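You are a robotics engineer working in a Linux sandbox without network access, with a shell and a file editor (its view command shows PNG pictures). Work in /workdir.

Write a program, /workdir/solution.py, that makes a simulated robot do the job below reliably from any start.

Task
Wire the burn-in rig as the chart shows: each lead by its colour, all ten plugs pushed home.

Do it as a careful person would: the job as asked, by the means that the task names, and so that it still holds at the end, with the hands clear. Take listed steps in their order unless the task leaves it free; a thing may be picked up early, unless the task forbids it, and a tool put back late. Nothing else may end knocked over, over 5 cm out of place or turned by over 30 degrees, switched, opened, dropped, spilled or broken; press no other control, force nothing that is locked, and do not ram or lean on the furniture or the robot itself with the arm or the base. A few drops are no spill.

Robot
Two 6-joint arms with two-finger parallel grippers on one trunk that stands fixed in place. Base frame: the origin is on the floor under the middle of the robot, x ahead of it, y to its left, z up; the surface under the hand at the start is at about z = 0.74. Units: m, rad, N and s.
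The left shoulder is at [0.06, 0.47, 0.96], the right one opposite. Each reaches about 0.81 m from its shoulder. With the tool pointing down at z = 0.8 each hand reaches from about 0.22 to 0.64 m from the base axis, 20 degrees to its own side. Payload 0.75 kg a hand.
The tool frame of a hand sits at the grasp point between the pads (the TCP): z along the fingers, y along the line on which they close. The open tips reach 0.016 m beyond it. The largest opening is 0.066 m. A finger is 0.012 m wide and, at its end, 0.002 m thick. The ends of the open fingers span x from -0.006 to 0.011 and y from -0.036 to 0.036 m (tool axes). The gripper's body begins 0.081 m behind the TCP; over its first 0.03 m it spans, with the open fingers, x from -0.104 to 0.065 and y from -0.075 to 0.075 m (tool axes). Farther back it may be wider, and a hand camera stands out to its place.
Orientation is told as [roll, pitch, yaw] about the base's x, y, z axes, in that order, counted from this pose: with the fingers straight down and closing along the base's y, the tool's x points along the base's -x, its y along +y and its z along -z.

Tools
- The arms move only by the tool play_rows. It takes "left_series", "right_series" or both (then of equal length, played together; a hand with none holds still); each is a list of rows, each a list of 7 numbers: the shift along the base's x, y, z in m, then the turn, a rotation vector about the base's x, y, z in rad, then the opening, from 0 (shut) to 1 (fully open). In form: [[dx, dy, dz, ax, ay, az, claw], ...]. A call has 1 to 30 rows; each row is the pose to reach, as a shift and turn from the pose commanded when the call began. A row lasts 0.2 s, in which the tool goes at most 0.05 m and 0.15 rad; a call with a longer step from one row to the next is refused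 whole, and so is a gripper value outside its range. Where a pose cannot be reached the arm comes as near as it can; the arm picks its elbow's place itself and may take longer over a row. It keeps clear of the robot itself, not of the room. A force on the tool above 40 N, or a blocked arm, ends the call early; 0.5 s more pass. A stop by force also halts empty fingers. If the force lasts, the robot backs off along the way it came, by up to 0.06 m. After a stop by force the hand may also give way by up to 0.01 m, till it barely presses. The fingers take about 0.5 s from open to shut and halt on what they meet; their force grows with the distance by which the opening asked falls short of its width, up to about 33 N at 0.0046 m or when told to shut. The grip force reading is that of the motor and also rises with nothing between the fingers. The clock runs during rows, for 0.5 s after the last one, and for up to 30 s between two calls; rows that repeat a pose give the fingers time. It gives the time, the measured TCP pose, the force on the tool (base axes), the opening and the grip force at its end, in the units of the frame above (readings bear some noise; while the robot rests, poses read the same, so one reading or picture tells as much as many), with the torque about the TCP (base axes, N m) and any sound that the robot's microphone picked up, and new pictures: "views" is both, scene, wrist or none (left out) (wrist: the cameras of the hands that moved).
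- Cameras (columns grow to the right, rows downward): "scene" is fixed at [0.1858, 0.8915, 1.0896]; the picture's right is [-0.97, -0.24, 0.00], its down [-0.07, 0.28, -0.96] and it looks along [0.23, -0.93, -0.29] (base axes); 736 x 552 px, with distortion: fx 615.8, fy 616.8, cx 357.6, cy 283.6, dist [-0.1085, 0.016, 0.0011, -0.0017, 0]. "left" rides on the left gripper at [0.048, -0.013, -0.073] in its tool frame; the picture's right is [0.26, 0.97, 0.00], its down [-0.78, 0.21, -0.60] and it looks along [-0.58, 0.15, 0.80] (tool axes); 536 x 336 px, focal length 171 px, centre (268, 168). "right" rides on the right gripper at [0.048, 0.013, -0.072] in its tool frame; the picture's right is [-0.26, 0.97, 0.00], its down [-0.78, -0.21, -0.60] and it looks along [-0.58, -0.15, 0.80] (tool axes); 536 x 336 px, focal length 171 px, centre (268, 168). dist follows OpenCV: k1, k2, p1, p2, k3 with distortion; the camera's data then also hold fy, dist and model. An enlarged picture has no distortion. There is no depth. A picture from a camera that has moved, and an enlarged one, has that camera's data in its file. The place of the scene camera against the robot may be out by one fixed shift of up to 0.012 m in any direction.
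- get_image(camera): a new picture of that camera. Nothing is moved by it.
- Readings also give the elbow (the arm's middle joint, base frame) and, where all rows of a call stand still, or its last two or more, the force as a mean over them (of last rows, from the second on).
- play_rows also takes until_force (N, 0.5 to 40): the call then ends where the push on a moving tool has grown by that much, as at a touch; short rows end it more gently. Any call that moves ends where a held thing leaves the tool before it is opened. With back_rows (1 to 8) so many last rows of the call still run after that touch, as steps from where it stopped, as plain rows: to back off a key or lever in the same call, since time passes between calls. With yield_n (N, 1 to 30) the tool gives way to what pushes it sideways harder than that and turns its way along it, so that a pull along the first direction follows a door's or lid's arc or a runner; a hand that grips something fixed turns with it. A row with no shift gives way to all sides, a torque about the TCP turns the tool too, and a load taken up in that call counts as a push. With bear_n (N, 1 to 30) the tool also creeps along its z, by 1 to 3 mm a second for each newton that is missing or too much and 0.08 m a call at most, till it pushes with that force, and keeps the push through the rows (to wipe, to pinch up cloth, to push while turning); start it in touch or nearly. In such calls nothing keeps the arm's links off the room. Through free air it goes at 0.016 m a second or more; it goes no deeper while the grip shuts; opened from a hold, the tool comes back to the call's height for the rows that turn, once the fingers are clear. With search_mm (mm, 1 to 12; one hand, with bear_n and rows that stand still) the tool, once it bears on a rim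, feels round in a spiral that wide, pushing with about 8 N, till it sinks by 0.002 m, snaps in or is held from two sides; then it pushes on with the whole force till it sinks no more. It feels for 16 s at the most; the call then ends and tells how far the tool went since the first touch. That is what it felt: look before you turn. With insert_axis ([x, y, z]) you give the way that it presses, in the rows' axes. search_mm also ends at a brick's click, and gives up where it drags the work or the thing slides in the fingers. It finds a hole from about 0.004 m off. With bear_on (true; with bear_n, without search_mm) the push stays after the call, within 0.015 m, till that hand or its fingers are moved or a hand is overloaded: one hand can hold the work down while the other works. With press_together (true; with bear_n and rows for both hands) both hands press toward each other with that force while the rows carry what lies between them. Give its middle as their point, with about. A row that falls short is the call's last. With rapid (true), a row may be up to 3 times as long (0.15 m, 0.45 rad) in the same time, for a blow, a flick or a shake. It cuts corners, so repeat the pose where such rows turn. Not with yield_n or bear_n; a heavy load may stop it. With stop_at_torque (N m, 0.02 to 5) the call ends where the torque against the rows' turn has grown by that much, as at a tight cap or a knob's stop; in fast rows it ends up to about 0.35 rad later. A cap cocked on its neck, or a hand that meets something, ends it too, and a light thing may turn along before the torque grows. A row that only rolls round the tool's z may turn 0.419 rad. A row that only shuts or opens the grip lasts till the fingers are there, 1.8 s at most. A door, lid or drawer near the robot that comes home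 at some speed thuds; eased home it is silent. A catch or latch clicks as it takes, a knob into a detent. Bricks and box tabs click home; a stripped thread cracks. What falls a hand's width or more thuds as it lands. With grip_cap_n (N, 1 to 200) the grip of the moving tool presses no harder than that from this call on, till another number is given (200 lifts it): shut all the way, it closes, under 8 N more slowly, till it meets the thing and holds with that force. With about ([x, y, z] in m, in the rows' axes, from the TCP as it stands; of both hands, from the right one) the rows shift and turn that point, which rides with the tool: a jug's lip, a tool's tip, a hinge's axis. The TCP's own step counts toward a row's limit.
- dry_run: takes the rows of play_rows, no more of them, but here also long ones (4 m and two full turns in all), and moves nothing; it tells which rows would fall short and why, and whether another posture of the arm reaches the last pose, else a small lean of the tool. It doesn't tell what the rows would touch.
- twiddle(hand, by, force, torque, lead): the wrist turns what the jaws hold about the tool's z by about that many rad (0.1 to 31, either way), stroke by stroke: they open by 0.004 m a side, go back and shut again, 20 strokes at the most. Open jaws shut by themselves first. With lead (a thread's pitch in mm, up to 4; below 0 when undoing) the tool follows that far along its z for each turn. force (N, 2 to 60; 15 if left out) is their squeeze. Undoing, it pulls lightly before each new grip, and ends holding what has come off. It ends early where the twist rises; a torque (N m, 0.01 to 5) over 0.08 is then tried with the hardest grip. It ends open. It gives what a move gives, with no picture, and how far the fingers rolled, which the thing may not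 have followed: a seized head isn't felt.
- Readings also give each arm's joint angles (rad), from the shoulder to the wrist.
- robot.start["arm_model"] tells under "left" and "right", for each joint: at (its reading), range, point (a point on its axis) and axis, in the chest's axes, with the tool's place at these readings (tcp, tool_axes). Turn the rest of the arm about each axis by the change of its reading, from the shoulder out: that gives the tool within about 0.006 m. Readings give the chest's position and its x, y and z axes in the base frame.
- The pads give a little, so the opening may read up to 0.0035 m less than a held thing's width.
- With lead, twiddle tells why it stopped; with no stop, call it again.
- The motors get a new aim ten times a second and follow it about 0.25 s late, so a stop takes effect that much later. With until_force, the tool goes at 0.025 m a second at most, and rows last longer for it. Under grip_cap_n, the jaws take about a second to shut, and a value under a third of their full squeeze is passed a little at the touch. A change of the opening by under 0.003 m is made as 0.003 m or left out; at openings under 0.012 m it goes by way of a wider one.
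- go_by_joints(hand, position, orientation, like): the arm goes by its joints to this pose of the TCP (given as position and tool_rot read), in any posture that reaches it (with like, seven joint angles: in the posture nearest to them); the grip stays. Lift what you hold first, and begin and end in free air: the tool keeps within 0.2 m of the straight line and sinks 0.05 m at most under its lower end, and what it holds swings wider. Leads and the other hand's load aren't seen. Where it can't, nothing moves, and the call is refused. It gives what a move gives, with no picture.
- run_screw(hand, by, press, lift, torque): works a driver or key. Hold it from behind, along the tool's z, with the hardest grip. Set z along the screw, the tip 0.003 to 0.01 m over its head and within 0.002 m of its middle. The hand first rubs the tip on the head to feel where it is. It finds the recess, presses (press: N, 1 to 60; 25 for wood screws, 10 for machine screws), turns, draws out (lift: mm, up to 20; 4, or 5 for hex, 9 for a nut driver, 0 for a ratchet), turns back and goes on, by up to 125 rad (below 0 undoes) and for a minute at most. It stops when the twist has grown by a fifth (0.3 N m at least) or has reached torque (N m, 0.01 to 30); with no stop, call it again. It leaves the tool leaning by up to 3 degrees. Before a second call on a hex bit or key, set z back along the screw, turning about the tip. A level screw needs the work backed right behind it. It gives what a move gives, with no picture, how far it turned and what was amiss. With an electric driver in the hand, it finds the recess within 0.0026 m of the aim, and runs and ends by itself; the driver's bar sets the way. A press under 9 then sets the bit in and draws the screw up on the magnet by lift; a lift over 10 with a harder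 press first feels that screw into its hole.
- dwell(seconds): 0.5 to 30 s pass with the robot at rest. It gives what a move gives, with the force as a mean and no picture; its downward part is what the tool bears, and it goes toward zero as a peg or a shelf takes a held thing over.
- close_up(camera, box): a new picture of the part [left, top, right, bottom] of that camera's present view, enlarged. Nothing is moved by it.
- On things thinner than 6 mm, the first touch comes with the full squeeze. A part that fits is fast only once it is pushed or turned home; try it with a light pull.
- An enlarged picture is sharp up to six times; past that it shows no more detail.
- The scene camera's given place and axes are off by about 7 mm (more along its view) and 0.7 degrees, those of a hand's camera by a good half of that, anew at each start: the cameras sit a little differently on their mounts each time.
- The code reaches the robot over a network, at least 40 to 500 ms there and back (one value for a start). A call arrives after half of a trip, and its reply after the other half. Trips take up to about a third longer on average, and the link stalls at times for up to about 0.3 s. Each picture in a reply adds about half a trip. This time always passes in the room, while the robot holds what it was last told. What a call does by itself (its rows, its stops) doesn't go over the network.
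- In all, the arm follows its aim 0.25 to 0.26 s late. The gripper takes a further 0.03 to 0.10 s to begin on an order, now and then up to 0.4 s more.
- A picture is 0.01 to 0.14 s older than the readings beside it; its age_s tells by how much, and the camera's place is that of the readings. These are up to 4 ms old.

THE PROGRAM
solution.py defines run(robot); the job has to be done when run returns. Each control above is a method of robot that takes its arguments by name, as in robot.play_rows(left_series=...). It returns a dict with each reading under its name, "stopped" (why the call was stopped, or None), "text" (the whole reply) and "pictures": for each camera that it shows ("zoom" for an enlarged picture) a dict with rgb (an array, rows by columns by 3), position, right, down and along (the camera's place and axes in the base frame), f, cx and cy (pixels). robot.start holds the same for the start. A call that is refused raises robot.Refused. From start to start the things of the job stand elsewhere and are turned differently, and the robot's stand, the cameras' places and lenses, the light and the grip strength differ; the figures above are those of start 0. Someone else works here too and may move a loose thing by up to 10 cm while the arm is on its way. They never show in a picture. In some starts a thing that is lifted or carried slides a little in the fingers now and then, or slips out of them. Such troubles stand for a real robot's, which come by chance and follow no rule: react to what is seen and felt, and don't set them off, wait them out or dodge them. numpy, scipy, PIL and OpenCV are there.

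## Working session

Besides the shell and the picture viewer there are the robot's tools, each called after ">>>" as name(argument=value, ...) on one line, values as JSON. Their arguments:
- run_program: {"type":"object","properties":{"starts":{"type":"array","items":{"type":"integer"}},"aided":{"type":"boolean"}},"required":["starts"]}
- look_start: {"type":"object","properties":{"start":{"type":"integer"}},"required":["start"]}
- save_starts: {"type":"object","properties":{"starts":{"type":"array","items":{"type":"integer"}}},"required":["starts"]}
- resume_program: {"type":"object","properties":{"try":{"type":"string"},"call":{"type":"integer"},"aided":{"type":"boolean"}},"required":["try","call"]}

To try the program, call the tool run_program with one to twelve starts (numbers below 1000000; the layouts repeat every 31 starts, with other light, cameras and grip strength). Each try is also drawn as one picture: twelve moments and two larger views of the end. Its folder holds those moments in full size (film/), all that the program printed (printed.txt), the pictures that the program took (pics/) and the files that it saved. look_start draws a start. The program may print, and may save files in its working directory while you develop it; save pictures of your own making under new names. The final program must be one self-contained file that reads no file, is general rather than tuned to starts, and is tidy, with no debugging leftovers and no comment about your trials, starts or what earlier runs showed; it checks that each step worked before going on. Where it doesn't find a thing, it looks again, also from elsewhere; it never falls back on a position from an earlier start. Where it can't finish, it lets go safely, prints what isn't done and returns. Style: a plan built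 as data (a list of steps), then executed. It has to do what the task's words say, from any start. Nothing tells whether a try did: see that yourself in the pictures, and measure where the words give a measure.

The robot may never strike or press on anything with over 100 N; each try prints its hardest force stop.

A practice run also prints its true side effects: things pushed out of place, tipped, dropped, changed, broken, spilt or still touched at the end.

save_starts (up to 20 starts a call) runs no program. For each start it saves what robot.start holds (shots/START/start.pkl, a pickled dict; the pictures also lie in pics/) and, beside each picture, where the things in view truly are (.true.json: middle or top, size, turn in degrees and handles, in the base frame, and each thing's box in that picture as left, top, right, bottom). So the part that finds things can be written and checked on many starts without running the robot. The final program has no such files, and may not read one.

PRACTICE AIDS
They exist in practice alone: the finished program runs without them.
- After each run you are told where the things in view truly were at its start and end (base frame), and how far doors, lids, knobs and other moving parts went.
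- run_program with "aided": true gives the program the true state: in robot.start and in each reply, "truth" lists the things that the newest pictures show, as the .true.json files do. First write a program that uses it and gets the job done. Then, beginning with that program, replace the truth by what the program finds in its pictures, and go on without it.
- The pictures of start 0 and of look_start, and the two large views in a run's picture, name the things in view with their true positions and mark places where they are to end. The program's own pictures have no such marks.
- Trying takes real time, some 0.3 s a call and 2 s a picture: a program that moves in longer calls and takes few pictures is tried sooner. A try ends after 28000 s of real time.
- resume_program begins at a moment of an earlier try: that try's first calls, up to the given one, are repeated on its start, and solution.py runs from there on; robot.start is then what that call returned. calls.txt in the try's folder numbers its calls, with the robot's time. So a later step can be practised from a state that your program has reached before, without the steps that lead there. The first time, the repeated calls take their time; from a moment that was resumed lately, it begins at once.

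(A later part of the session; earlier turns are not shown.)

View /workdir/v/t.png

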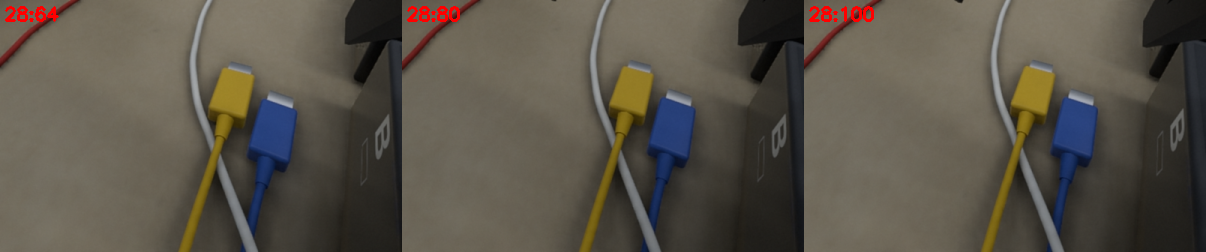

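```bash
cd /workdir; wc -l src/*.py; cat dev.sh; cat tools/build.py; cat src/h_job.py
```

```text
   182 src/a_base.py
   205 src/b_rig.py
   269 src/c_arm.py
    61 src/d_hand.py
   147 src/e_plug.py
   152 src/f_find.py
    81 src/fb_chart.py
   290 src/g_plan.py
   479 src/h_job.py
    59 src/z_run.py
  1925 total
cd /workdir && python tools/build.py solution.py src/[a-y]*.py tools/rec.py src/z_run.py tools/wrap.py && python -c "import solution"
import sys,re,glob
# usage: build.py out file...
out=sys.argv[1]; parts=[]
for f in sys.argv[2:]:
    t=open(f).read(); t=re.sub(r'^from [a-z]{1,2}_\w+ import \*\n','',t,flags=re.M); parts.append(t.strip('\n'))
open(out,'w').write('\n\n\n'.join(parts)+'\n')
from g_plan import *
# ---------------------------------------------------------------- the job

CLEAR_HEIGHT = 0.14
CARRY_HEIGHT = 0.085
SNAG_FORCE = 24
# A plug that jams in its socket comes free when it is rocked, so all but the first pushes rock it a little.
ROCKS = 0.05 * np.array([Y, -Y, X, -X, Z, -Z])
PUSHES = [*zip((4, 8, 12, 15), np.zeros((4, 3))), *zip(np.linspace(16, 33, 18), itertools.cycle(ROCKS))]
PLUG_BOX = corners([-0.05, -0.022, -0.012], [0.02, 0.022, 0.012])


def viewpoint(arm, target, distance, heading, lean):
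    """The tool's pose for which the target lies amid the part of the picture that the fingers leave clear."""
    axes = tool_axes(heading, lean)
    return pose(target - axes @ (arm.seat[:3, 3] + distance * unit(np.array([-0.16, 0, 1]))), axes)


def raised(frame, height):
    return shifted(frame, max(0, height - frame[2, 3]) * Z)


class Job:
    def __init__(self, robot):
        self.arms = [Arm(robot, side) for side in ('left', 'right')]
        self.calibration = Calibration(self.arms)
        self.busy = None
        self.chart, self.seated, self.plugs = {}, {}, []
        self.cords = {colour: np.zeros(MAP_SIZE, np.float32) for colour in TINTS}
        self.fresh = np.zeros(MAP_SIZE, bool)

    # ------------------------------------------------------------ moving about

    def park(self, arm):
        arm.travel(arm.base @ pose([0.33, 0.45 * arm.sign, 1.0], tool_axes(0, 0.4)),
                   rise=CLEAR_HEIGHT - arm.tool[2, 3] if arm is self.busy else 0)
        self.busy = None if arm is self.busy else self.busy
        return True

    def withdraw(self, arm):
        if arm.opening == 0:
            self.set_free(arm, min(FULL_GAP, arm.gap + 8 * MM))
        return self.park(arm)

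    def go(self, arm, target, height=CLEAR_HEIGHT, pace=0.04):
        """Rise, go across and come down to the target, once the other arm is out of the way; a load stops at a snag."""
        if self.busy not in (None, arm):
            self.park(self.busy)
        self.busy, start = arm, arm.tool
        while height < 0.2:
            step = step_between(raised(start, height), raised(target, height))
            if all(clearance(arm, nudged(raised(start, height), part * step), max(arm.gap, arm.opening), self.seated) > 5 * MM
                   for part in np.linspace(0, 1, 12)):
                break
            height += 0.015
        guard = {'until_force': SNAG_FORCE} if arm.opening == 0 else {}
        return arm.travel(raised(target, height), target, rise=height - start[2, 3], pace=pace, **guard)

    def lower(self, arm, target):
        """Come down between the fingers to the target or to a touch; how far above the target the tool then is."""
        up = upward(target)
        arm.settle(shifted(target, 17 * MM * up), 0.8 * MM, 6)
        for _ in range(6):
            miss = step_between(arm.tool, target)
            above = -miss[:3] @ up
            if above < 1 * MM:
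                break
            depth, force = (above - 4 * MM, 12) if above > 9 * MM else (above + 1.5 * MM, 4)
            free = arm.shift(0.6 * (miss + slide(above * up)) - slide(depth * up), 5 * MM, rest=0, until_force=force)
            if not free and (arm.tool - target)[:3, 3] @ up > above - 1 * MM:
                break
        return (arm.tool - target)[:3, 3] @ up

    # ------------------------------------------------------------ knowing where the hands are

    def sight(self, arm, pictures):
        """Correct the calibration by the rig's print in these pictures."""
        pivot = arm.tool[:3, 3]
        unhidden = past_fingers(arm.seat, arm.gap, carry(inverse(arm.camera), RIG_EDGES[0]))
        camera, information, share = sight_rig(pictures, arm.camera, pivot, self.calibration.doubt(arm, pivot), unhidden)
        trace('sight', share, step_between(arm.camera, camera, pivot) / MM)  # DEV
        if share > 0.55:
            self.calibration.add_sighting(arm, camera, information, pivot)
        return share > 0.55

    def find_camera(self, arm):
        """Measure how the camera sits on the hand, from the fingers in its picture."""
        for y in (0.25, 0.35, 0.15):
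            self.go(arm, arm.base @ pose([0.33, y * arm.sign, 0.86], tool_axes(1.3 * arm.sign, -0.1)), 0)
            views = []
            for gap in (20 * MM, FULL_GAP):
                arm.grip(gap)
                views.append((arm.look(), arm.gap))
            seat, information, agreeing = find_seat(views, arm.stated_seat)
            trace('seat', agreeing, step_between(arm.stated_seat, seat) / MM)  # DEV
            if agreeing > 100:
                self.calibration.add_seat(arm, seat, loosened(information, 2))
                return True
        return False

    def find_rig(self, arm):
        """Find the rig by the source's label, then sight its print from several sides."""
        pivot, doubt = np.array([0.03, 0, RIG_TOP]), np.diag(np.array([0.004, 0.004, 0.008, 0.035, 0.035, 0.025]) ** 2)
        for y, distance, lean in ((0.02, 0.3, 0.5), (0.1, 0.34, 0.4), (-0.06, 0.36, 0.55)):
            self.go(arm, arm.base @ viewpoint(arm, np.array([0.52, y * arm.sign, 0.8]), distance, 0, lean), 0)
            wide, in_base = arm.look(), inverse(arm.base) @ arm.camera
            rig, _ = search_rig(wide, in_base)
            pictures = [wide, arm.zoom(carry(arm.base @ rig, corners([0, -0.11, 0.03], [0.11, 0.11, RIG_TOP])))]
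            camera, share = inverse(rig) @ in_base, 0.0
            for _ in range(3):
                unhidden = past_fingers(arm.seat, arm.gap, carry(inverse(camera), RIG_EDGES[0]))
                camera, information, share = sight_rig(pictures, camera, pivot, doubt, unhidden)
            trace('lock', share)  # DEV
            if share > 0.75:
                break
        else:
            return False
        if not self.calibration.sightings:
            self.calibration.place_rig(rig)
        self.calibration.add_sighting(arm, camera, loosened(information, 25), pivot)
        sighted = 0
        for y, distance, heading, lean in ((0.03, 0.17, -0.3, 0.6), (0.25, 0.16, 0.1, 0.5), (0.2, 0.2, 0.9, 0.3)):
            self.go(arm, viewpoint(arm, np.array([0, y * arm.sign, 0.045]), distance, heading * arm.sign, lean), 0)
            sighted += self.sight(arm, [arm.look()])
        return sighted >= 2

    # ------------------------------------------------------------ looking for plugs

    def free_plugs(self, view, floor):
        """The plugs in a view that lie on this floor, leaving out those that are home."""
        eye = view.camera[:3, 3]
        return [plug for plug in find_plugs(view, list(TINTS), floor) if not any(
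            np.linalg.norm(np.cross(socket_place(socket) + MIDDLE - eye, unit(plug.middle - eye))) < 0.012
            for socket, colour in self.seated.items() if colour == plug.colour)]

    def look_down(self, y, x=0.355, on_boxes=False):
        """Look at a strip of the table from above, and note the plugs and cords in it."""
        target = np.array([x, np.clip(carry(inverse(self.arms[0].base), y * Y)[1], -0.55, 0.55), TABLE])
        arm = self.busy if self.busy and abs(target[1]) < 0.06 else self.arms[int(target[1] < 0)]
        arm.opening = FULL_GAP
        self.go(arm, arm.base @ viewpoint(arm, target, 0.42, 1.57 * arm.sign, -0.16))
        picture = arm.zoom(carry(arm.base, target + np.outer([-0.2, 0.2], X) + 0.08 * on_boxes * X))
        self.sight(arm, [picture])
        view = View(arm, picture)
        maps, seen = table_maps(view)
        for colour, strength in maps.items():
            self.cords[colour][seen] = strength[seen] > 0.6
        self.fresh |= seen
        plugs = self.free_plugs(view, 0.0) + (self.free_plugs(view, RIG_TOP) if on_boxes else [])
        for plug in plugs:
            self.plugs = [known for known in self.plugs if known.colour != plug.colour
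                          or np.linalg.norm(known.middle - plug.middle) > 0.03] + [plug]
        return plugs

    def sweep(self, ys, enough, **options):
        for y in ys:
            if enough():
                break
            self.look_down(y, **options)

    def survey(self, arm):
        """Look over the arm's half of the table."""
        middle = carry(arm.base, [0.355, 0, TABLE])[1]
        self.sweep(middle + arm.sign * np.array([0.05, 0.18, 0.31, 0.44]), lambda: False)
        return True

    def find(self, colour, count):
        """Search the whole table, and then the boxes' tops, until so many free plugs of the colour are known."""
        def enough():
            return sum(plug.colour == colour for plug in self.plugs) >= count

        side = self.busy.sign if self.busy else 1
        self.sweep(side * np.arange(0.55, -0.56, -0.11), enough, x=0.39, on_boxes=True)
        self.sweep(side * np.arange(-0.5, 0.51, 0.125), enough, x=0.3)
        return enough()

    def complete_survey(self):
        return all([self.find(colour, 2) for colour in self.chart])

    def open_work(self):
        """The (colour, socket, plug's place) of the plugs that are not yet home, in the order of work."""
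        if self.seated:
            for colour, sockets in self.chart.items():
                self.plugs = [plug for plug in self.plugs if plug.colour != colour]
                self.find(colour, sum(socket not in self.seated for socket in sockets))
        return wiring_order({colour: [socket for socket in sockets if socket not in self.seated]
                             for colour, sockets in self.chart.items()}, self.plugs)

    def locate(self, colour, place):
        """The free plug of this colour that lies nearest the place where it was last seen, or None."""
        self.plugs = [plug for plug in self.plugs if plug.colour != colour]
        if place is not None:
            for shift in (0, 0.1, -0.1):
                self.look_down(place[1] + shift, on_boxes=place[2] > 0.05)
                near = [plug for plug in self.plugs if plug.colour == colour and np.linalg.norm(plug.middle - place) < 0.15]
                if near:
                    return min(near, key=lambda plug: np.linalg.norm(plug.middle - place))
        self.find(colour, 2 - list(self.seated.values()).count(colour))
        return min((plug for plug in self.plugs if plug.colour == colour), default=None,
                   key=lambda plug: 0 if place is None else np.linalg.norm(plug.middle - place))

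    def clutter(self, colour):
        return np.max([cord for other, cord in self.cords.items() if other != colour], 0)

    def measure_held(self, arm, colour, held):
        """How the plug sits in the fingers, as its frame in the tool's, or None if it isn't made out."""
        guess = arm.tool @ held
        view = View(arm, arm.zoom(carry(guess, PLUG_BOX)))
        doubt = np.diag(np.square([2 * MM, 0.7 * MM, 2 * MM, 0.05 if shape_of(colour) is FLAT else 0.001, 0.1, 0.05]))
        best = None, 0.0
        for pitch, along, up in sorted(itertools.product((0, 0.25, -0.25, 0.5, -0.5), (0, 6, -6), (0, 5, -5)),
                                       key=lambda slip: np.abs(slip) @ [24, 1, 1.2]):
            slipped = guess @ nudged(np.eye(4), np.r_[along * MM, 0, up * MM, 0, pitch, 0], MIDDLE)
            frame, share = view.fit_plug(colour, slipped, doubt, 25)
            best = max(best, (frame, share - 0.07 * any((pitch, along, up))), key=lambda fit: fit[1])
            if best[1] > 0.77:
                break
        trace('held', best[1], best[0] is not None and step_between(np.eye(4), inverse(guess) @ best[0]) / MM)  # DEV
        return inverse(arm.tool) @ best[0] if best[1] > 0.52 else None

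    def at_socket(self, colour, socket):
        """Look at a socket from above; the plug that sticks in it, or None."""
        home, across = seated_frame(socket), carry(inverse(self.arms[0].base), socket_place(socket))[1]
        arm = self.busy if self.busy and abs(across) < 0.05 else self.arms[int(across < 0)]
        arm.opening = FULL_GAP
        doubt = np.diag(np.square([2 * MM, MM, MM, 0.03, 0.06, 0.06]))
        for lean in (0.1, 0.4):
            self.go(arm, viewpoint(arm, carry(home, MIDDLE), 0.2, 0, lean), 0.12)
            view = View(arm, arm.zoom(carry(home, PLUG_BOX)))
            frame, share = max((view.fit_plug(colour, shifted(home, -out * X), doubt) for out in (0, 5 * MM)),
                               key=lambda fit: fit[1])
            trace('at socket', socket, share, step_between(home, frame) / MM)  # DEV
            if share > 0.65 and (abs(frame[:3, 3] - home[:3, 3]) < [10 * MM, 3 * MM, 5 * MM]).all():
                return Plug(colour, frame, share)
        return None

    def check(self, colour, socket):
        """Whether the plug that snapped into this socket is still home."""
        plug = self.at_socket(colour, socket) if socket in self.seated else None
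        if plug is None or plug.frame[0, 3] < SEATED[0] - 2.5 * MM:
            self.seated.pop(socket, None)
        return socket in self.seated

    # ------------------------------------------------------------ the chart

    def look_at_chart(self, arm, region):
        """Find the chart in this region, then read what an enlarged picture shows of it."""
        picture = arm.zoom(region)
        layouts = [(len(chart_labels(picture, *layout)), layout[1]) for layout in chart_layouts(picture)]
        if not layouts:
            return {}
        outline = cv2.perspectiveTransform(CHART_OUTLINE[None], max(layouts, key=lambda layout: layout[0])[1])[0]
        picture = arm.zoom(carry(arm.camera, picture.rays(outline)))
        return max((chart_labels(picture, *layout) for layout in chart_layouts(picture)), key=len, default={})

    def read_chart(self, arm):
        """Read the chart from one place after another until two readings agree on each label, or on all but one."""
        votes = {place: collections.Counter() for place in itertools.product(TINTS, (0, 1))}
        arm.opening = FULL_GAP
        for (distance, lean), y in itertools.product(((0.5, 0.85), (0.44, 0.72), (0.5, 1.0)), (-0.03, 0.07, -0.13, 0.17, -0.23)):
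            middle = np.array([0.32, y, 0.115])
            self.go(arm, viewpoint(arm, middle, distance, -0.3 * arm.sign, lean), 0)
            for place, socket in self.look_at_chart(arm, middle + corners([-0.14, -0.3, -0.15], [0.1, 0.3, 0.12])).items():
                votes[place][socket] += 1
            named = {place: socket for place, count in votes.items() for socket, times in count.most_common(1) if times > 1}
            unnamed = [socket for socket in SOCKETS if socket not in named.values()]
            trace('chart', len(named), sum(map(len, votes.values())))  # DEV
            if len(unnamed) == len(votes) - len(named) <= 1:
                self.chart = {colour: [named.get((colour, end)) or unnamed[0] for end in (0, 1)] for colour in TINTS}
                return True
        return False

    # ------------------------------------------------------------ handling plugs

    def holds(self, arm, grip):
        if grip.direct:
            return -2.5 * MM < arm.gap - grip.width < 1 * MM
        return max(1 * MM, 0.7 * grip.width - 3 * MM) < arm.gap < grip.width + 2.5 * MM

    def let_go(self, arm, opening):
        """Open the fingers so far, and draw back until they have room to open fully."""
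        arm.grip(opening)
        ways = np.outer(np.linspace(0.03, 0.12, 7), unit(upward(arm.tool) - arm.tool[:3, 2]))
        arm.shift(slide(next((way for way in ways if clearance(arm, shifted(arm.tool, way), FULL_GAP, self.seated) > 5 * MM), ways[-1])))
        self.fresh[:] = False

    def set_free(self, arm, opening):
        """Let go of what is held, close to the table unless it is at a socket."""
        if arm.gap > 1 * MM and arm.tool[0, 3] < -0.035 and arm.tool[2, 3] > 0.025:
            arm.shift(slide((0.018 - arm.tool[2, 3]) * Z), 0.01, until_force=12)
        self.let_go(arm, opening)

    def look_closely(self, plug, grip):
        """Hover over the lying plug, turned for the grip, and see it anew; None if it is no longer there."""
        arm, axes = grip.arm, grip.tool[:3, :3]
        hover = pose(plug.middle + 0.085 * Z - 0.05 * axes[:, 2] * [1, 1, 0], axes)
        while clearance(arm, hover, FULL_GAP, self.seated) < 8 * MM and hover[2, 3] < 0.2:
            hover = shifted(hover, 0.01 * Z)
        arm.opening = FULL_GAP
        if not self.go(arm, hover):
            return None
        seen = fit_lying_plug(View(arm, arm.zoom(carry(plug.frame, PLUG_BOX * [1.5, 2, 1]))), plug, (4, 2))
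        trace('close', seen.share, (seen.middle - plug.middle) / MM, seen.middle[2] / MM, seen.heading - plug.heading, seen.pitch, seen.roll)  # DEV
        return seen if seen.share > 0.72 else None

    def pick(self, grip):
        """Take the plug with this grip; whether it is held.

        A rolled hand bears on the table a little, so that its lower finger stays down as it closes.
        """
        arm, up = grip.arm, upward(grip.tool)
        arm.grip(grip.opening)
        if not self.go(arm, shifted(grip.tool, 0.022 * up), grip.tool[2, 3] + 0.06, 0.02):
            self.let_go(arm, grip.opening)
            return False
        above = self.lower(arm, grip.tool)
        trace('lowered', step_between(grip.tool, arm.tool) / MM)  # DEV
        if above < max(3 * MM, grip.depth + 2 * MM):
            sink = min((grip.opening - grip.width) / 2 * abs(grip.tool[2, 1]) / up[2], grip.reach - grip.depth + above)
            if sink > 1.5 * MM:
                arm.shift(slide(-sink * up))
                arm.grip(grip.width + 6 * MM)
            grip.frame = grip.frame @ inverse(grip.tool) @ arm.tool
            arm.grip(0)
            trace('gripped', arm.gap / MM, sink / MM, step_between(grip.tool, arm.tool) / MM)  # DEV
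            if self.holds(arm, grip):
                return True
        self.let_go(arm, grip.opening)
        return False

    def lay_down(self, grip, frame, height=CARRY_HEIGHT):
        """Lay the held plug at this frame, or else back where it was; about where it then lies, also if it slips."""
        arm = grip.arm
        for target in ([] if frame is None else [grip.laying(frame)]) + [grip.tool]:
            if self.holds(arm, grip) and self.go(arm, shifted(target, 0.022 * upward(target)), height, 0.02):
                self.lower(arm, shifted(target, 2 * MM * Z))
                break
            height = 0
        trace('laid', arm.gap / MM, step_between(target, arm.tool) / MM)  # DEV
        place = carry(arm.tool @ inverse(grip.frame), MIDDLE) * [1, 1, 0]
        self.set_free(arm, grip.opening)
        return place

    def tug(self, errand, end):
        """Draw a lead by its cord so that the plug near this end comes out into the open; where to look for it then."""
        colour, anchor = errand.colour, self.other_end(errand.colour, end)
        if end is not None:
            self.sweep(np.linspace(end[1], anchor[1], 4)[:3], lambda: False)
        stretches = cord_stretches(colour, self.cords[colour])
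        if end is None and stretches:
            end = max((stretch.middle for stretch in stretches), key=lambda place: np.linalg.norm(place - anchor))
        grip = errand.best_grip(cord_grips(self.arms, stretches, end, anchor), self.clutter(colour))
        frame, reached = tugging_place(grip, end, anchor, self.seated) if grip else (None, end)
        trace('TUG', len(stretches), end, grip and (grip.tool[:3, 3] / MM, grip.info), frame is not None and frame[:3, 3] / MM, reached)  # DEV
        if frame is not None and self.pick(grip):
            self.lay_down(grip, frame, 0.045)
            errand.failed_grips.clear()
            return reached
        errand.failed_grips += [grip.kind] if grip else []
        return end

    def probe(self, arm, colour, held, home, tag):  # DEV
        pivot, wide = arm.tool[:3, 3], arm.look()  # DEV
        unhidden = past_fingers(arm.seat, arm.gap, carry(inverse(arm.camera), RIG_EDGES[0]))  # DEV
        camera, _, share = sight_rig([wide], arm.camera, pivot, np.diag(np.square([0.002] * 3 + [0.02] * 3)), unhidden)  # DEV
        now = self.measure_held(arm, colour, held)  # DEV
        if now is not None: trace('PROBE', tag, share, 'flex', step_between(arm.camera, camera, pivot) / MM, 'plug', step_between(home, camera @ inverse(arm.seat) @ now) / MM)  # DEV

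    def insert(self, grip, colour, socket):
        """Carry the held plug to the socket and push it home; whether it snapped in."""
        arm, home, nose = grip.arm, seated_frame(socket), shape_of(colour).nose_length
        held = inverse(grip.frame)
        ahead = unit(held[:3, 0] * [1, 0, 1])
        held = pose(held[:3, 3] * [1, 0, 1], np.c_[ahead, Y, np.cross(ahead, Y)])

        def before(distance, height=0.0):
            return shifted(home @ inverse(held), [-distance, 0, height])

        if not self.go(arm, before(0.045, 0.012), CARRY_HEIGHT, 0.025):
            return False
        for _ in range(3):
            for distance in (0.03, 0.018):
                self.sight(arm, [arm.look()])
                held = self.measure_held(arm, colour, held) if self.holds(arm, grip) else None
                if held is None:
                    return False
                grip.frame = inverse(held)
                if not can_insert(arm, grip.frame, grip.width + 4 * MM, socket, self.seated, -1 * MM, 0.08):
                    trace('cannot', clearance(arm, home @ grip.frame, grip.width + 4 * MM, self.seated) / MM, arm.joints_for(home @ grip.frame))  # DEV
                    return False
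                arm.settle(before(distance), 1.5 * MM)
            for distance in nose + np.array([6, 4, 2.5, 1.5, 0.5, -0.5, -1.5, -2.5, -3.5]) * MM:
                arm.shift(0.9 * step_between(arm.tool, before(distance)))
                trace('near', distance / MM, step_between(home, arm.tool @ held) / MM, arm.force)  # DEV
            entered = arm.tool[:3, 3]
            if arm.push(PUSHES, lambda: self.holds(arm, grip)
                        and (abs(arm.tool[:3, 3] - entered) < [14 * MM, 4 * MM, 4 * MM]).all()):
                trace('snap', step_between(home, arm.tool @ held) / MM)  # DEV
                return True
            trace('no snap', step_between(home, arm.tool @ held) / MM)  # DEV
            self.probe(arm, colour, held, home, 'out')  # DEV
            arm.shift(slide(-0.03 * X), 0.01)
        return False

    def other_end(self, colour, place):
        """Where the lead's other plug is, for one at this place; the middle of the table if that isn't known."""
        ends = [socket_place(name) for name, seated in self.seated.items() if seated == colour]
        ends += [plug.middle for plug in self.plugs
                 if plug.colour == colour and (place is None or np.linalg.norm(plug.middle - place) > 0.03)]
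        return ends[0] if ends else np.array([-0.12, 0, 0])

    def place_for(self, errand, plug, grip, looks):
        """Where to lay a plug that can't go straight into its socket, with so many fresh looks at the place."""
        anchor, bend = self.other_end(plug.colour, plug.middle), cord_bend(plug, self.cords[plug.colour])
        trace('bend', bend)  # DEV
        tether = max(0.3, np.linalg.norm(plug.middle - anchor), np.linalg.norm(socket_place(errand.socket) - anchor) + 0.06)
        for left in range(looks, -1, -1):
            frame = errand.best_place(plug, grip, self.clutter(plug.colour), bend, anchor, tether)
            if frame is None or not left or sample(np.uint8(self.fresh), cells(carry(frame, PLUG_BOX))[None]).all():
                return frame
            self.look_down(frame[1, 3])

    def choose_grip(self, errand, plug):
        """A grip on a lying plug, made out from close by with the hand turned for it, and the plug; or None."""
        posture = None
        for _ in range(4):
            grip = errand.best_grip([*direct_grips(self.arms, plug), *moving_grips(self.arms, plug, bool(errand.tried_places))],
                                    self.clutter(plug.colour), posture)
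            if grip is None or grip.posture == posture:
                return grip, plug
            if not grip.direct:
                self.place_for(errand, plug, grip, 2 * (posture is None))
            posture, seen = grip.posture, self.look_closely(plug, grip)
            if seen is None:
                trace('NOT PICKED', False)  # DEV
                errand.failed_grips.append(grip.kind)
                break
            plug = seen
        return None, plug

    def plug_in(self, colour, socket, place):
        """Bring the plug of this colour that was last seen at the place into the socket; whether it is home."""
        errand = Errand(self.arms, colour, socket, self.seated)
        errand.tried_places += getattr(self, 'hack', [])  # DEV
        for _ in range(12):
            trace('TRY', colour, socket)  # DEV
            near = place is not None and np.linalg.norm((place - socket_place(socket) - MIDDLE)[:2]) < 0.02
            sticking = self.at_socket(colour, socket) if near else None
            plug, grip = sticking or self.locate(colour, place), None
            if sticking:
                grip = errand.best_grip(direct_grips(self.arms, plug), np.zeros(MAP_SIZE))
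            elif plug and len(errand.failed_grips) % 4 < 3:
                grip, plug = self.choose_grip(errand, plug)
            place = plug.middle if plug else None
            if grip is None:
                trace('NO GRIP', plug and (plug.middle / MM, math.degrees(plug.heading), plug.pitch, plug.roll))  # DEV
                place = place if sticking else self.tug(errand, place)
                continue
            trace('GRIP', plug.middle / MM, math.degrees(plug.heading), plug.pitch, plug.roll, grip.info)  # DEV
            spot = None if grip.direct else self.place_for(errand, plug, grip, 0)
            if not (grip.direct or spot is not None) or not self.pick(grip):
                trace('NOT PICKED', True)  # DEV
                errand.failed_grips.append(grip.kind)
                continue
            if sticking:
                grip.arm.shift(slide(-0.03 * X), 0.01)
            if grip.direct and self.insert(grip, colour, socket):
                self.let_go(grip.arm, grip.width + 8 * MM)
                self.seated[socket] = colour
                trace('SEATED', socket)  # DEV
                return True
            if grip.direct:
                trace('INSERT FAILED', grip.arm.gap / MM)  # DEV
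                errand.failed_arms.append(grip.arm)
                spot = self.place_for(errand, plug, grip, 0) if self.holds(grip.arm, grip) else None
            place = self.lay_down(grip, spot)
            errand.tried_places.append(place)
            errand.failed_grips.clear()
        return False
```

```bash
cd /workdir; cat src/c_arm.py src/z_run.py
```

```text
from b_rig import *
# ---------------------------------------------------------------- arms

JOINTS = [0, 1, 3, 4, 5, 6]
FULL_GAP = 66 * MM
# What is unknown of an arm: six joint offsets, a shift of its readings, and the seat of its camera.
ARM_SPREAD = np.r_[0.025, 0.012, 0.012, 0.06, 0.04, 0.06, [1.5 * MM] * 3, [6 * MM] * 3, [0.008] * 3]
# The joints' stiffness in N m to the radian, and how far the first may lag before the arm counts as blocked.
STIFFNESS = np.array([74, 200, 200, 25, 47, 15])
LONGEST_LAG = 0.114
SIGHTING_NOISE = np.diag([(0.3 * MM) ** 2] * 3 + [0.002 ** 2] * 3)


def loosened(information, times=1):
    """The information that is left once the noise of a sighting is allowed for."""
    return np.linalg.solve(np.eye(6) + information @ SIGHTING_NOISE * times, information)


def twists(axes, points, pivot):
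    """The steps about the pivot that unit turns about these lines make, as columns."""
    return np.c_[np.cross(axes, pivot - points), axes].T


class Arm:
    """One arm.  Its poses are the true ones in the rig's frame, unless they are called read or commanded."""

    def __init__(self, robot, side):
        self.robot, self.side, self.sign = robot, side, 1 if side == 'left' else -1
        model, chest = robot.start['arm_model'][side], pose(robot.start['chest position'])
        self.axes = unit(np.array(model['axis'], float)[JOINTS])
        self.points = carry(chest, np.array(model['point'])[JOINTS])
        self.zero = np.array(model['at'])[JOINTS]
        self.limits = np.array(model['range'])[JOINTS]
        self.flange = chest @ pose(model['tcp'], Rotation.from_matrix(np.transpose(model['tool_axes'])).as_matrix())
        self.span = np.linalg.norm(self.points[[2, 4]] - self.points[[1, 2]], axis=1).sum()
        self.errors = np.zeros(len(ARM_SPREAD))
        self.base = np.eye(4)
        self.take(robot.start)
        self.command, self.opening = self.read, FULL_GAP
        self.lens = Picture(robot.start['pictures'][side])
        self.stated_seat = inverse(self.read) @ self.lens.stated
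        self.table = np.full(3, 150.0)

    def take(self, reply):
        axes = Rotation.from_euler('xyz', reply[self.side + '_tool_rot']).as_matrix() @ tool_axes(0)
        self.read = pose(reply[self.side + '_position'], axes)
        self.joints = np.array(reply[self.side + '_joint angles'])[JOINTS]
        self.gap = reply[self.side + '_finger_gap']
        self.force = np.array(reply.get(self.side + '_mean force', reply[self.side + '_wrist_force']))
        self.heard_snap = 'snap' in str(reply.get('heard'))
        self.reply = reply

    def chain(self, joints):
        """The joints' axes, points on them, and the tool, in the base frame."""
        frame, axes, points = np.eye(4), [], []
        for axis, point, angle in zip(self.axes, self.points, joints - self.zero):
            axes.append(frame[:3, :3] @ axis)
            points.append(carry(frame, point))
            spin = turn(axis * angle)
            frame = frame @ pose(point - spin @ point, spin)
        return np.array(axes), np.array(points), frame @ self.flange

    def true_tool(self, joints, read):
        correction = self.chain(joints + self.errors[:6])[2] @ inverse(self.chain(joints)[2])
        return self.base @ shifted(correction @ read, self.errors[6:9])

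    @property
    def tool(self):
        return self.true_tool(self.joints, self.read)

    @property
    def seat(self):
        return nudged(self.stated_seat, self.errors[9:])

    @property
    def camera(self):
        return self.tool @ self.seat

    def wrist(self, tool):
        """The wrist's place from the shoulder, for a pose of the tool in the base frame."""
        return carry(tool @ inverse(self.flange), self.points[4]) - self.points[1]

    def leashed(self, goal):
        """A goal in the base frame, drawn toward the shoulder as far as keeps the elbow bent."""
        wrist = self.wrist(goal)
        return shifted(goal, -unit(wrist) * max(0, np.linalg.norm(wrist) - self.span + 18 * MM))

    def joints_for(self, target, exact=True, slack=0.04):
        """What the joints read when the tool is at the target (or, if not exact, stretched toward it), or None."""
        wanted = shifted(inverse(self.base) @ target, -self.errors[6:9])
        goal = self.leashed(wanted)
        if exact and not np.allclose(goal, wanted):
            return None
        bearing = heading_of(self.wrist(goal))
        joints = self.zero.copy()
        joints[0] += (bearing - heading_of(self.points[4] - self.points[1])) * self.axes[0, 2]
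        joints[5] = wrapped(heading_of(goal[:3, 1]) - math.pi / 2 - bearing) * self.sign
        for _ in range(30):
            axes, points, tool = self.chain(joints)
            miss = step_between(tool, goal)
            if abs(miss).max() < 2e-5:
                inside = (joints > self.limits[:, 0] + slack) & (joints < self.limits[:, 1] - slack)
                return joints - self.errors[:6] if inside.all() else None
            slopes = twists(axes, points, tool[:3, 3])
            step = np.linalg.solve(slopes.T @ slopes + 1e-5 * np.eye(6), slopes.T @ miss)
            joints += step / max(1.0, abs(step).max() / 0.4)
        return None

    def play(self, commands, rest=1, **options):
        """Run through the commanded poses and stay at the last one for some rows; False if it was stopped."""
        commands = list(commands) + commands[-1:] * rest
        for first in range(0, len(commands), 20):
            part = commands[first:first + 20]
            rows = [[*map(float, step_between(self.command, command)), self.opening / FULL_GAP] for command in part]
            self.take(self.robot.play_rows(**{self.side + '_series': rows}, **options))
            self.command = part[-1]
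            if self.reply['stopped'] or any('out of reach' in key for key in self.reply):
                self.command = self.read
                return False
        return True

    def line(self, start, end, pace):
        step = step_between(start, end)
        count = max(1, math.ceil(np.linalg.norm(step[:3]) / pace), math.ceil(np.linalg.norm(step[3:]) / 0.13))
        return [nudged(start, step * (row + 1) / count) for row in range(count)]

    def travel(self, *targets, rise=0.0, pace=0.04, **options):
        """Rise, then go through the targets on straight lines, turning the way that the joints allow."""
        self.command = nudged(self.command, 0.3 * step_between(self.command, self.read))
        commands, start = self.line(self.command, shifted(self.command, max(0, rise) * Z), pace), self.joints
        for target in targets:
            end = self.joints_for(target, exact=False)
            if end is None:
                return False
            origin, goal = commands[-1][:3, 3], self.chain(end)[2][:3, 3]
            count = 1 + int(abs(end - start).max() / 1.5)
            for part in np.arange(1, count + 1) / count:
                axes = self.chain(start + (end - start) * part)[2][:3, :3]
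                commands += self.line(commands[-1], pose(origin + (goal - origin) * part, axes), pace)
            start = end
        return self.play([self.leashed(command) for command in commands], rest=2, **options)

    def shift(self, step, pace=0.02, **options):
        """Move the commanded pose by a step in the rig's frame."""
        change = (np.reshape(step, (2, 3)) @ self.base[:3, :3]).ravel()
        return self.play(self.line(self.command, nudged(self.command, change), pace), **options)

    def settle(self, target, within=1.0 * MM, tries=4):
        """Correct the command until the soft joints have brought the tool to the target, unless it meets something."""
        for _ in range(tries):
            miss = step_between(self.tool, target)
            if np.linalg.norm(miss[:3]) < within and np.linalg.norm(miss[3:]) < within / 0.06:
                return True
            if not self.shift(0.85 * miss) or np.linalg.norm(self.force) > 20:
                return False
        return False

    def push(self, pushes, in_line):
        """Push along the rig's x with one (force, rocking turn) after another while in_line() holds; whether it snapped.

        A plain shift of the command would press mostly sideways, as the arm is far stiffer along itself than across.
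        So each joint is strained by its share of the force, which is eased where the first joint would lag too far.
        """
        ahead, across = self.base[0, :3], -self.sign * self.base[1, :3]
        start, command, joints = self.read, self.command, self.joints
        axes, points, tool = self.chain(joints)
        slopes = twists(axes, points, tool[:3, 3])
        trim, advance, snapped = np.zeros(6), np.zeros(3), False
        for force, rock in pushes:
            rock = rock @ self.base[:3, :3]
            motion = np.linalg.solve(slopes, np.r_[advance + np.cross(16 * MM * ahead, rock), rock])
            for ease in np.arange(0, 30, 0.5):
                wanted = (force - 0.6 * ease) * ahead + (2 + 0.4 * ease) * across
                strain = (slide(wanted) + trim) @ slopes / STIFFNESS
                goal = self.chain(joints + motion + strain)[2] @ inverse(tool) @ command
                if abs(heading_of(self.wrist(goal)) - heading_of(self.wrist(self.read))) < LONGEST_LAG:
                    break
            going = self.play(self.line(self.command, goal, 0.012), rest=3)
            moved, snapped = step_between(start, self.read), self.heard_snap
            trace('push', force, ease, moved / MM, self.force, trim, self.gap / MM, self.reply.get('heard'), str(self.reply['stopped'])[26:70])  # DEV
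            if not going:
                return snapped
            advance = ahead * (moved[:3] @ ahead)
            trim += np.r_[0.3 * (wanted + self.force), 4 * (rock - moved[3:])]
            if snapped or not in_line():
                break
        self.play(self.line(self.command, shifted(command, advance), 0.015))
        return snapped or self.heard_snap

    def grip(self, gap):
        self.opening = gap
        return self.play([self.command], rest=4)

    def look(self):
        reply = self.robot.get_image(camera=self.side)
        return Picture(reply['pictures'][self.side])

    def zoom(self, points):
        """An enlarged picture of the part of the wide one that holds the points."""
        lens = self.lens
        pixels = np.clip(lens.pixels(carry(inverse(self.camera), points)), 0, lens.size)
        low, high = pixels.min(0) - 4, pixels.max(0) + 4
        half = lens.size / 2 * np.clip(((high - low) / lens.size).max(), 1 / 6, 1)
        middle = np.clip((low + high) / 2, half, lens.size - half)
        reply = self.robot.close_up(camera=self.side, box=[*map(float, middle - half), *map(float, middle + half)])
        return Picture(reply['pictures']['zoom'])


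class Calibration:
    """Where the rig stands and how each arm misreads itself, fitted to all sightings of the rig's print."""

    def __init__(self, arms):
        self.arms, self.sightings = arms, []
        self.values = np.zeros(4 + len(arms) * len(ARM_SPREAD))
        self.prior = np.diag(np.r_[1, 1, 3 * MM, 1, np.tile(ARM_SPREAD, len(arms))] ** -2.0)
        self.pull = np.zeros(len(self.values))
        self.covariance = np.linalg.inv(self.prior)
        self.spread_out()

    def columns(self, arm):
        return 4 + len(ARM_SPREAD) * self.arms.index(arm) + np.arange(len(ARM_SPREAD))

    def spread_out(self):
        for arm in self.arms:
            arm.base = inverse(pose(self.values[:3] + TABLE * Z, turn(self.values[3] * Z)))
            arm.errors = self.values[self.columns(arm)]

    def place_rig(self, rig):
        self.values[:4] = [*rig[:2, 3], 0, heading_of(rig[:3, 0])]
        self.spread_out()

    def predict(self, arm, joints, read, pivot):
        """The camera's pose, and how it moves about the pivot with each unknown."""
        tool = arm.true_tool(joints, read)
        camera, spin = tool @ arm.seat, arm.base[:3, :3]
        axes, points, _ = arm.chain(joints + arm.errors[:6])
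        slopes = np.zeros((6, len(self.values)))
        slopes[:3, :3], slopes[:, 3:4] = -spin, twists(-Z[None], np.zeros(3), pivot)
        slopes[:, self.columns(arm)] = np.c_[
            twists(axes @ spin.T, carry(arm.base, points), pivot), np.r_[spin, np.zeros((3, 3))],
            np.r_[tool[:3, :3], np.zeros((3, 3))], twists(tool[:3, :3].T, camera[:3, 3], pivot)]
        return camera, slopes

    def doubt(self, arm, pivot):
        slopes = self.predict(arm, arm.joints, arm.read, pivot)[1]
        return slopes @ self.covariance @ slopes.T + SIGHTING_NOISE

    def add_sighting(self, arm, camera, information, pivot):
        self.sightings.append((arm, arm.joints, arm.read, camera, loosened(information), pivot))
        self.refit()

    def add_seat(self, arm, seat, information):
        columns = self.columns(arm)[9:]
        self.prior[np.ix_(columns, columns)] += information
        self.pull[columns] += information @ step_between(arm.stated_seat, seat)
        self.refit()

    def refit(self):
        for _ in range(3):
            normal, push = self.prior.copy(), self.pull - self.prior @ self.values
            for arm, joints, read, seen, information, pivot in self.sightings:
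                camera, slopes = self.predict(arm, joints, read, pivot)
                miss = step_between(camera, seen, pivot)
                weight = information / (1 + miss @ information @ miss / 30)
                normal += slopes.T @ weight @ slopes
                push += slopes.T @ weight @ miss
            self.covariance = np.linalg.inv(normal)
            self.values += self.covariance @ push
            self.spread_out()
from h_job import *
# ---------------------------------------------------------------- the plan

Step = collections.namedtuple('Step', 'text action arguments vital')


def preparing_steps(job):
    steps = [Step(f'move the {arm.side} arm aside', job.park, (arm,), True) for arm in job.arms]
    for arm in job.arms:
        steps += [Step(f'find the {arm.side} camera on its hand', job.find_camera, (arm,), True),
                  Step(f'find the rig with the {arm.side} hand', job.find_rig, (arm,), True),
                  Step(f'look over the {arm.side} half of the table', job.survey, (arm,), True)]
    return steps + [Step('read the chart', job.read_chart, (job.arms[1],), True),
                    Step('find all plugs', job.complete_survey, (), False)]


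def wiring_steps(job):
    """Put in the plugs that are not home, then look at every socket."""
    steps = [Step(f'plug the {colour} lead into {socket}', job.plug_in, (colour, socket, place), False)
             for colour, socket, place in job.open_work()]
    colours = {socket: colour for colour, sockets in job.chart.items() for socket in sockets}
    return steps + [Step(f'see the {colours[socket]} plug home in {socket}', job.check, (colours[socket], socket), False)
                    for socket in SOCKETS]


def leaving_steps(job):
    return [Step(f'clear the {arm.side} hand', job.withdraw, (arm,), False) for arm in job.arms]


def execute(robot, steps):
    """Carry out the steps, up to the first vital one that fails; the texts of those that failed."""
    failures = []
    for step in steps:
        try:
            done = step.action(*step.arguments)
        except robot.Refused as refusal:
            print(f'Refused while trying to {step.text}: {refusal}')
            return failures + [step.text]
        if not done:
            trace('FAILED', step.text)  # DEV
            failures.append(step.text)
            if step.vital:
                break
    return failures


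def run(robot):
    robot = Recorder(robot)  # DEV
    job = Job(robot)
    robot.job = job  # DEV
    failures = execute(robot, preparing_steps(job))
    for _ in range(3 if job.chart else 0):
        failures = execute(robot, wiring_steps(job))
        if not failures:
            break
    failures += execute(robot, leaving_steps(job))
    for text in failures:
        print('Not done:', text)
    print(f'{len(job.seated)} of {len(SOCKETS)} plugs are home.')
```

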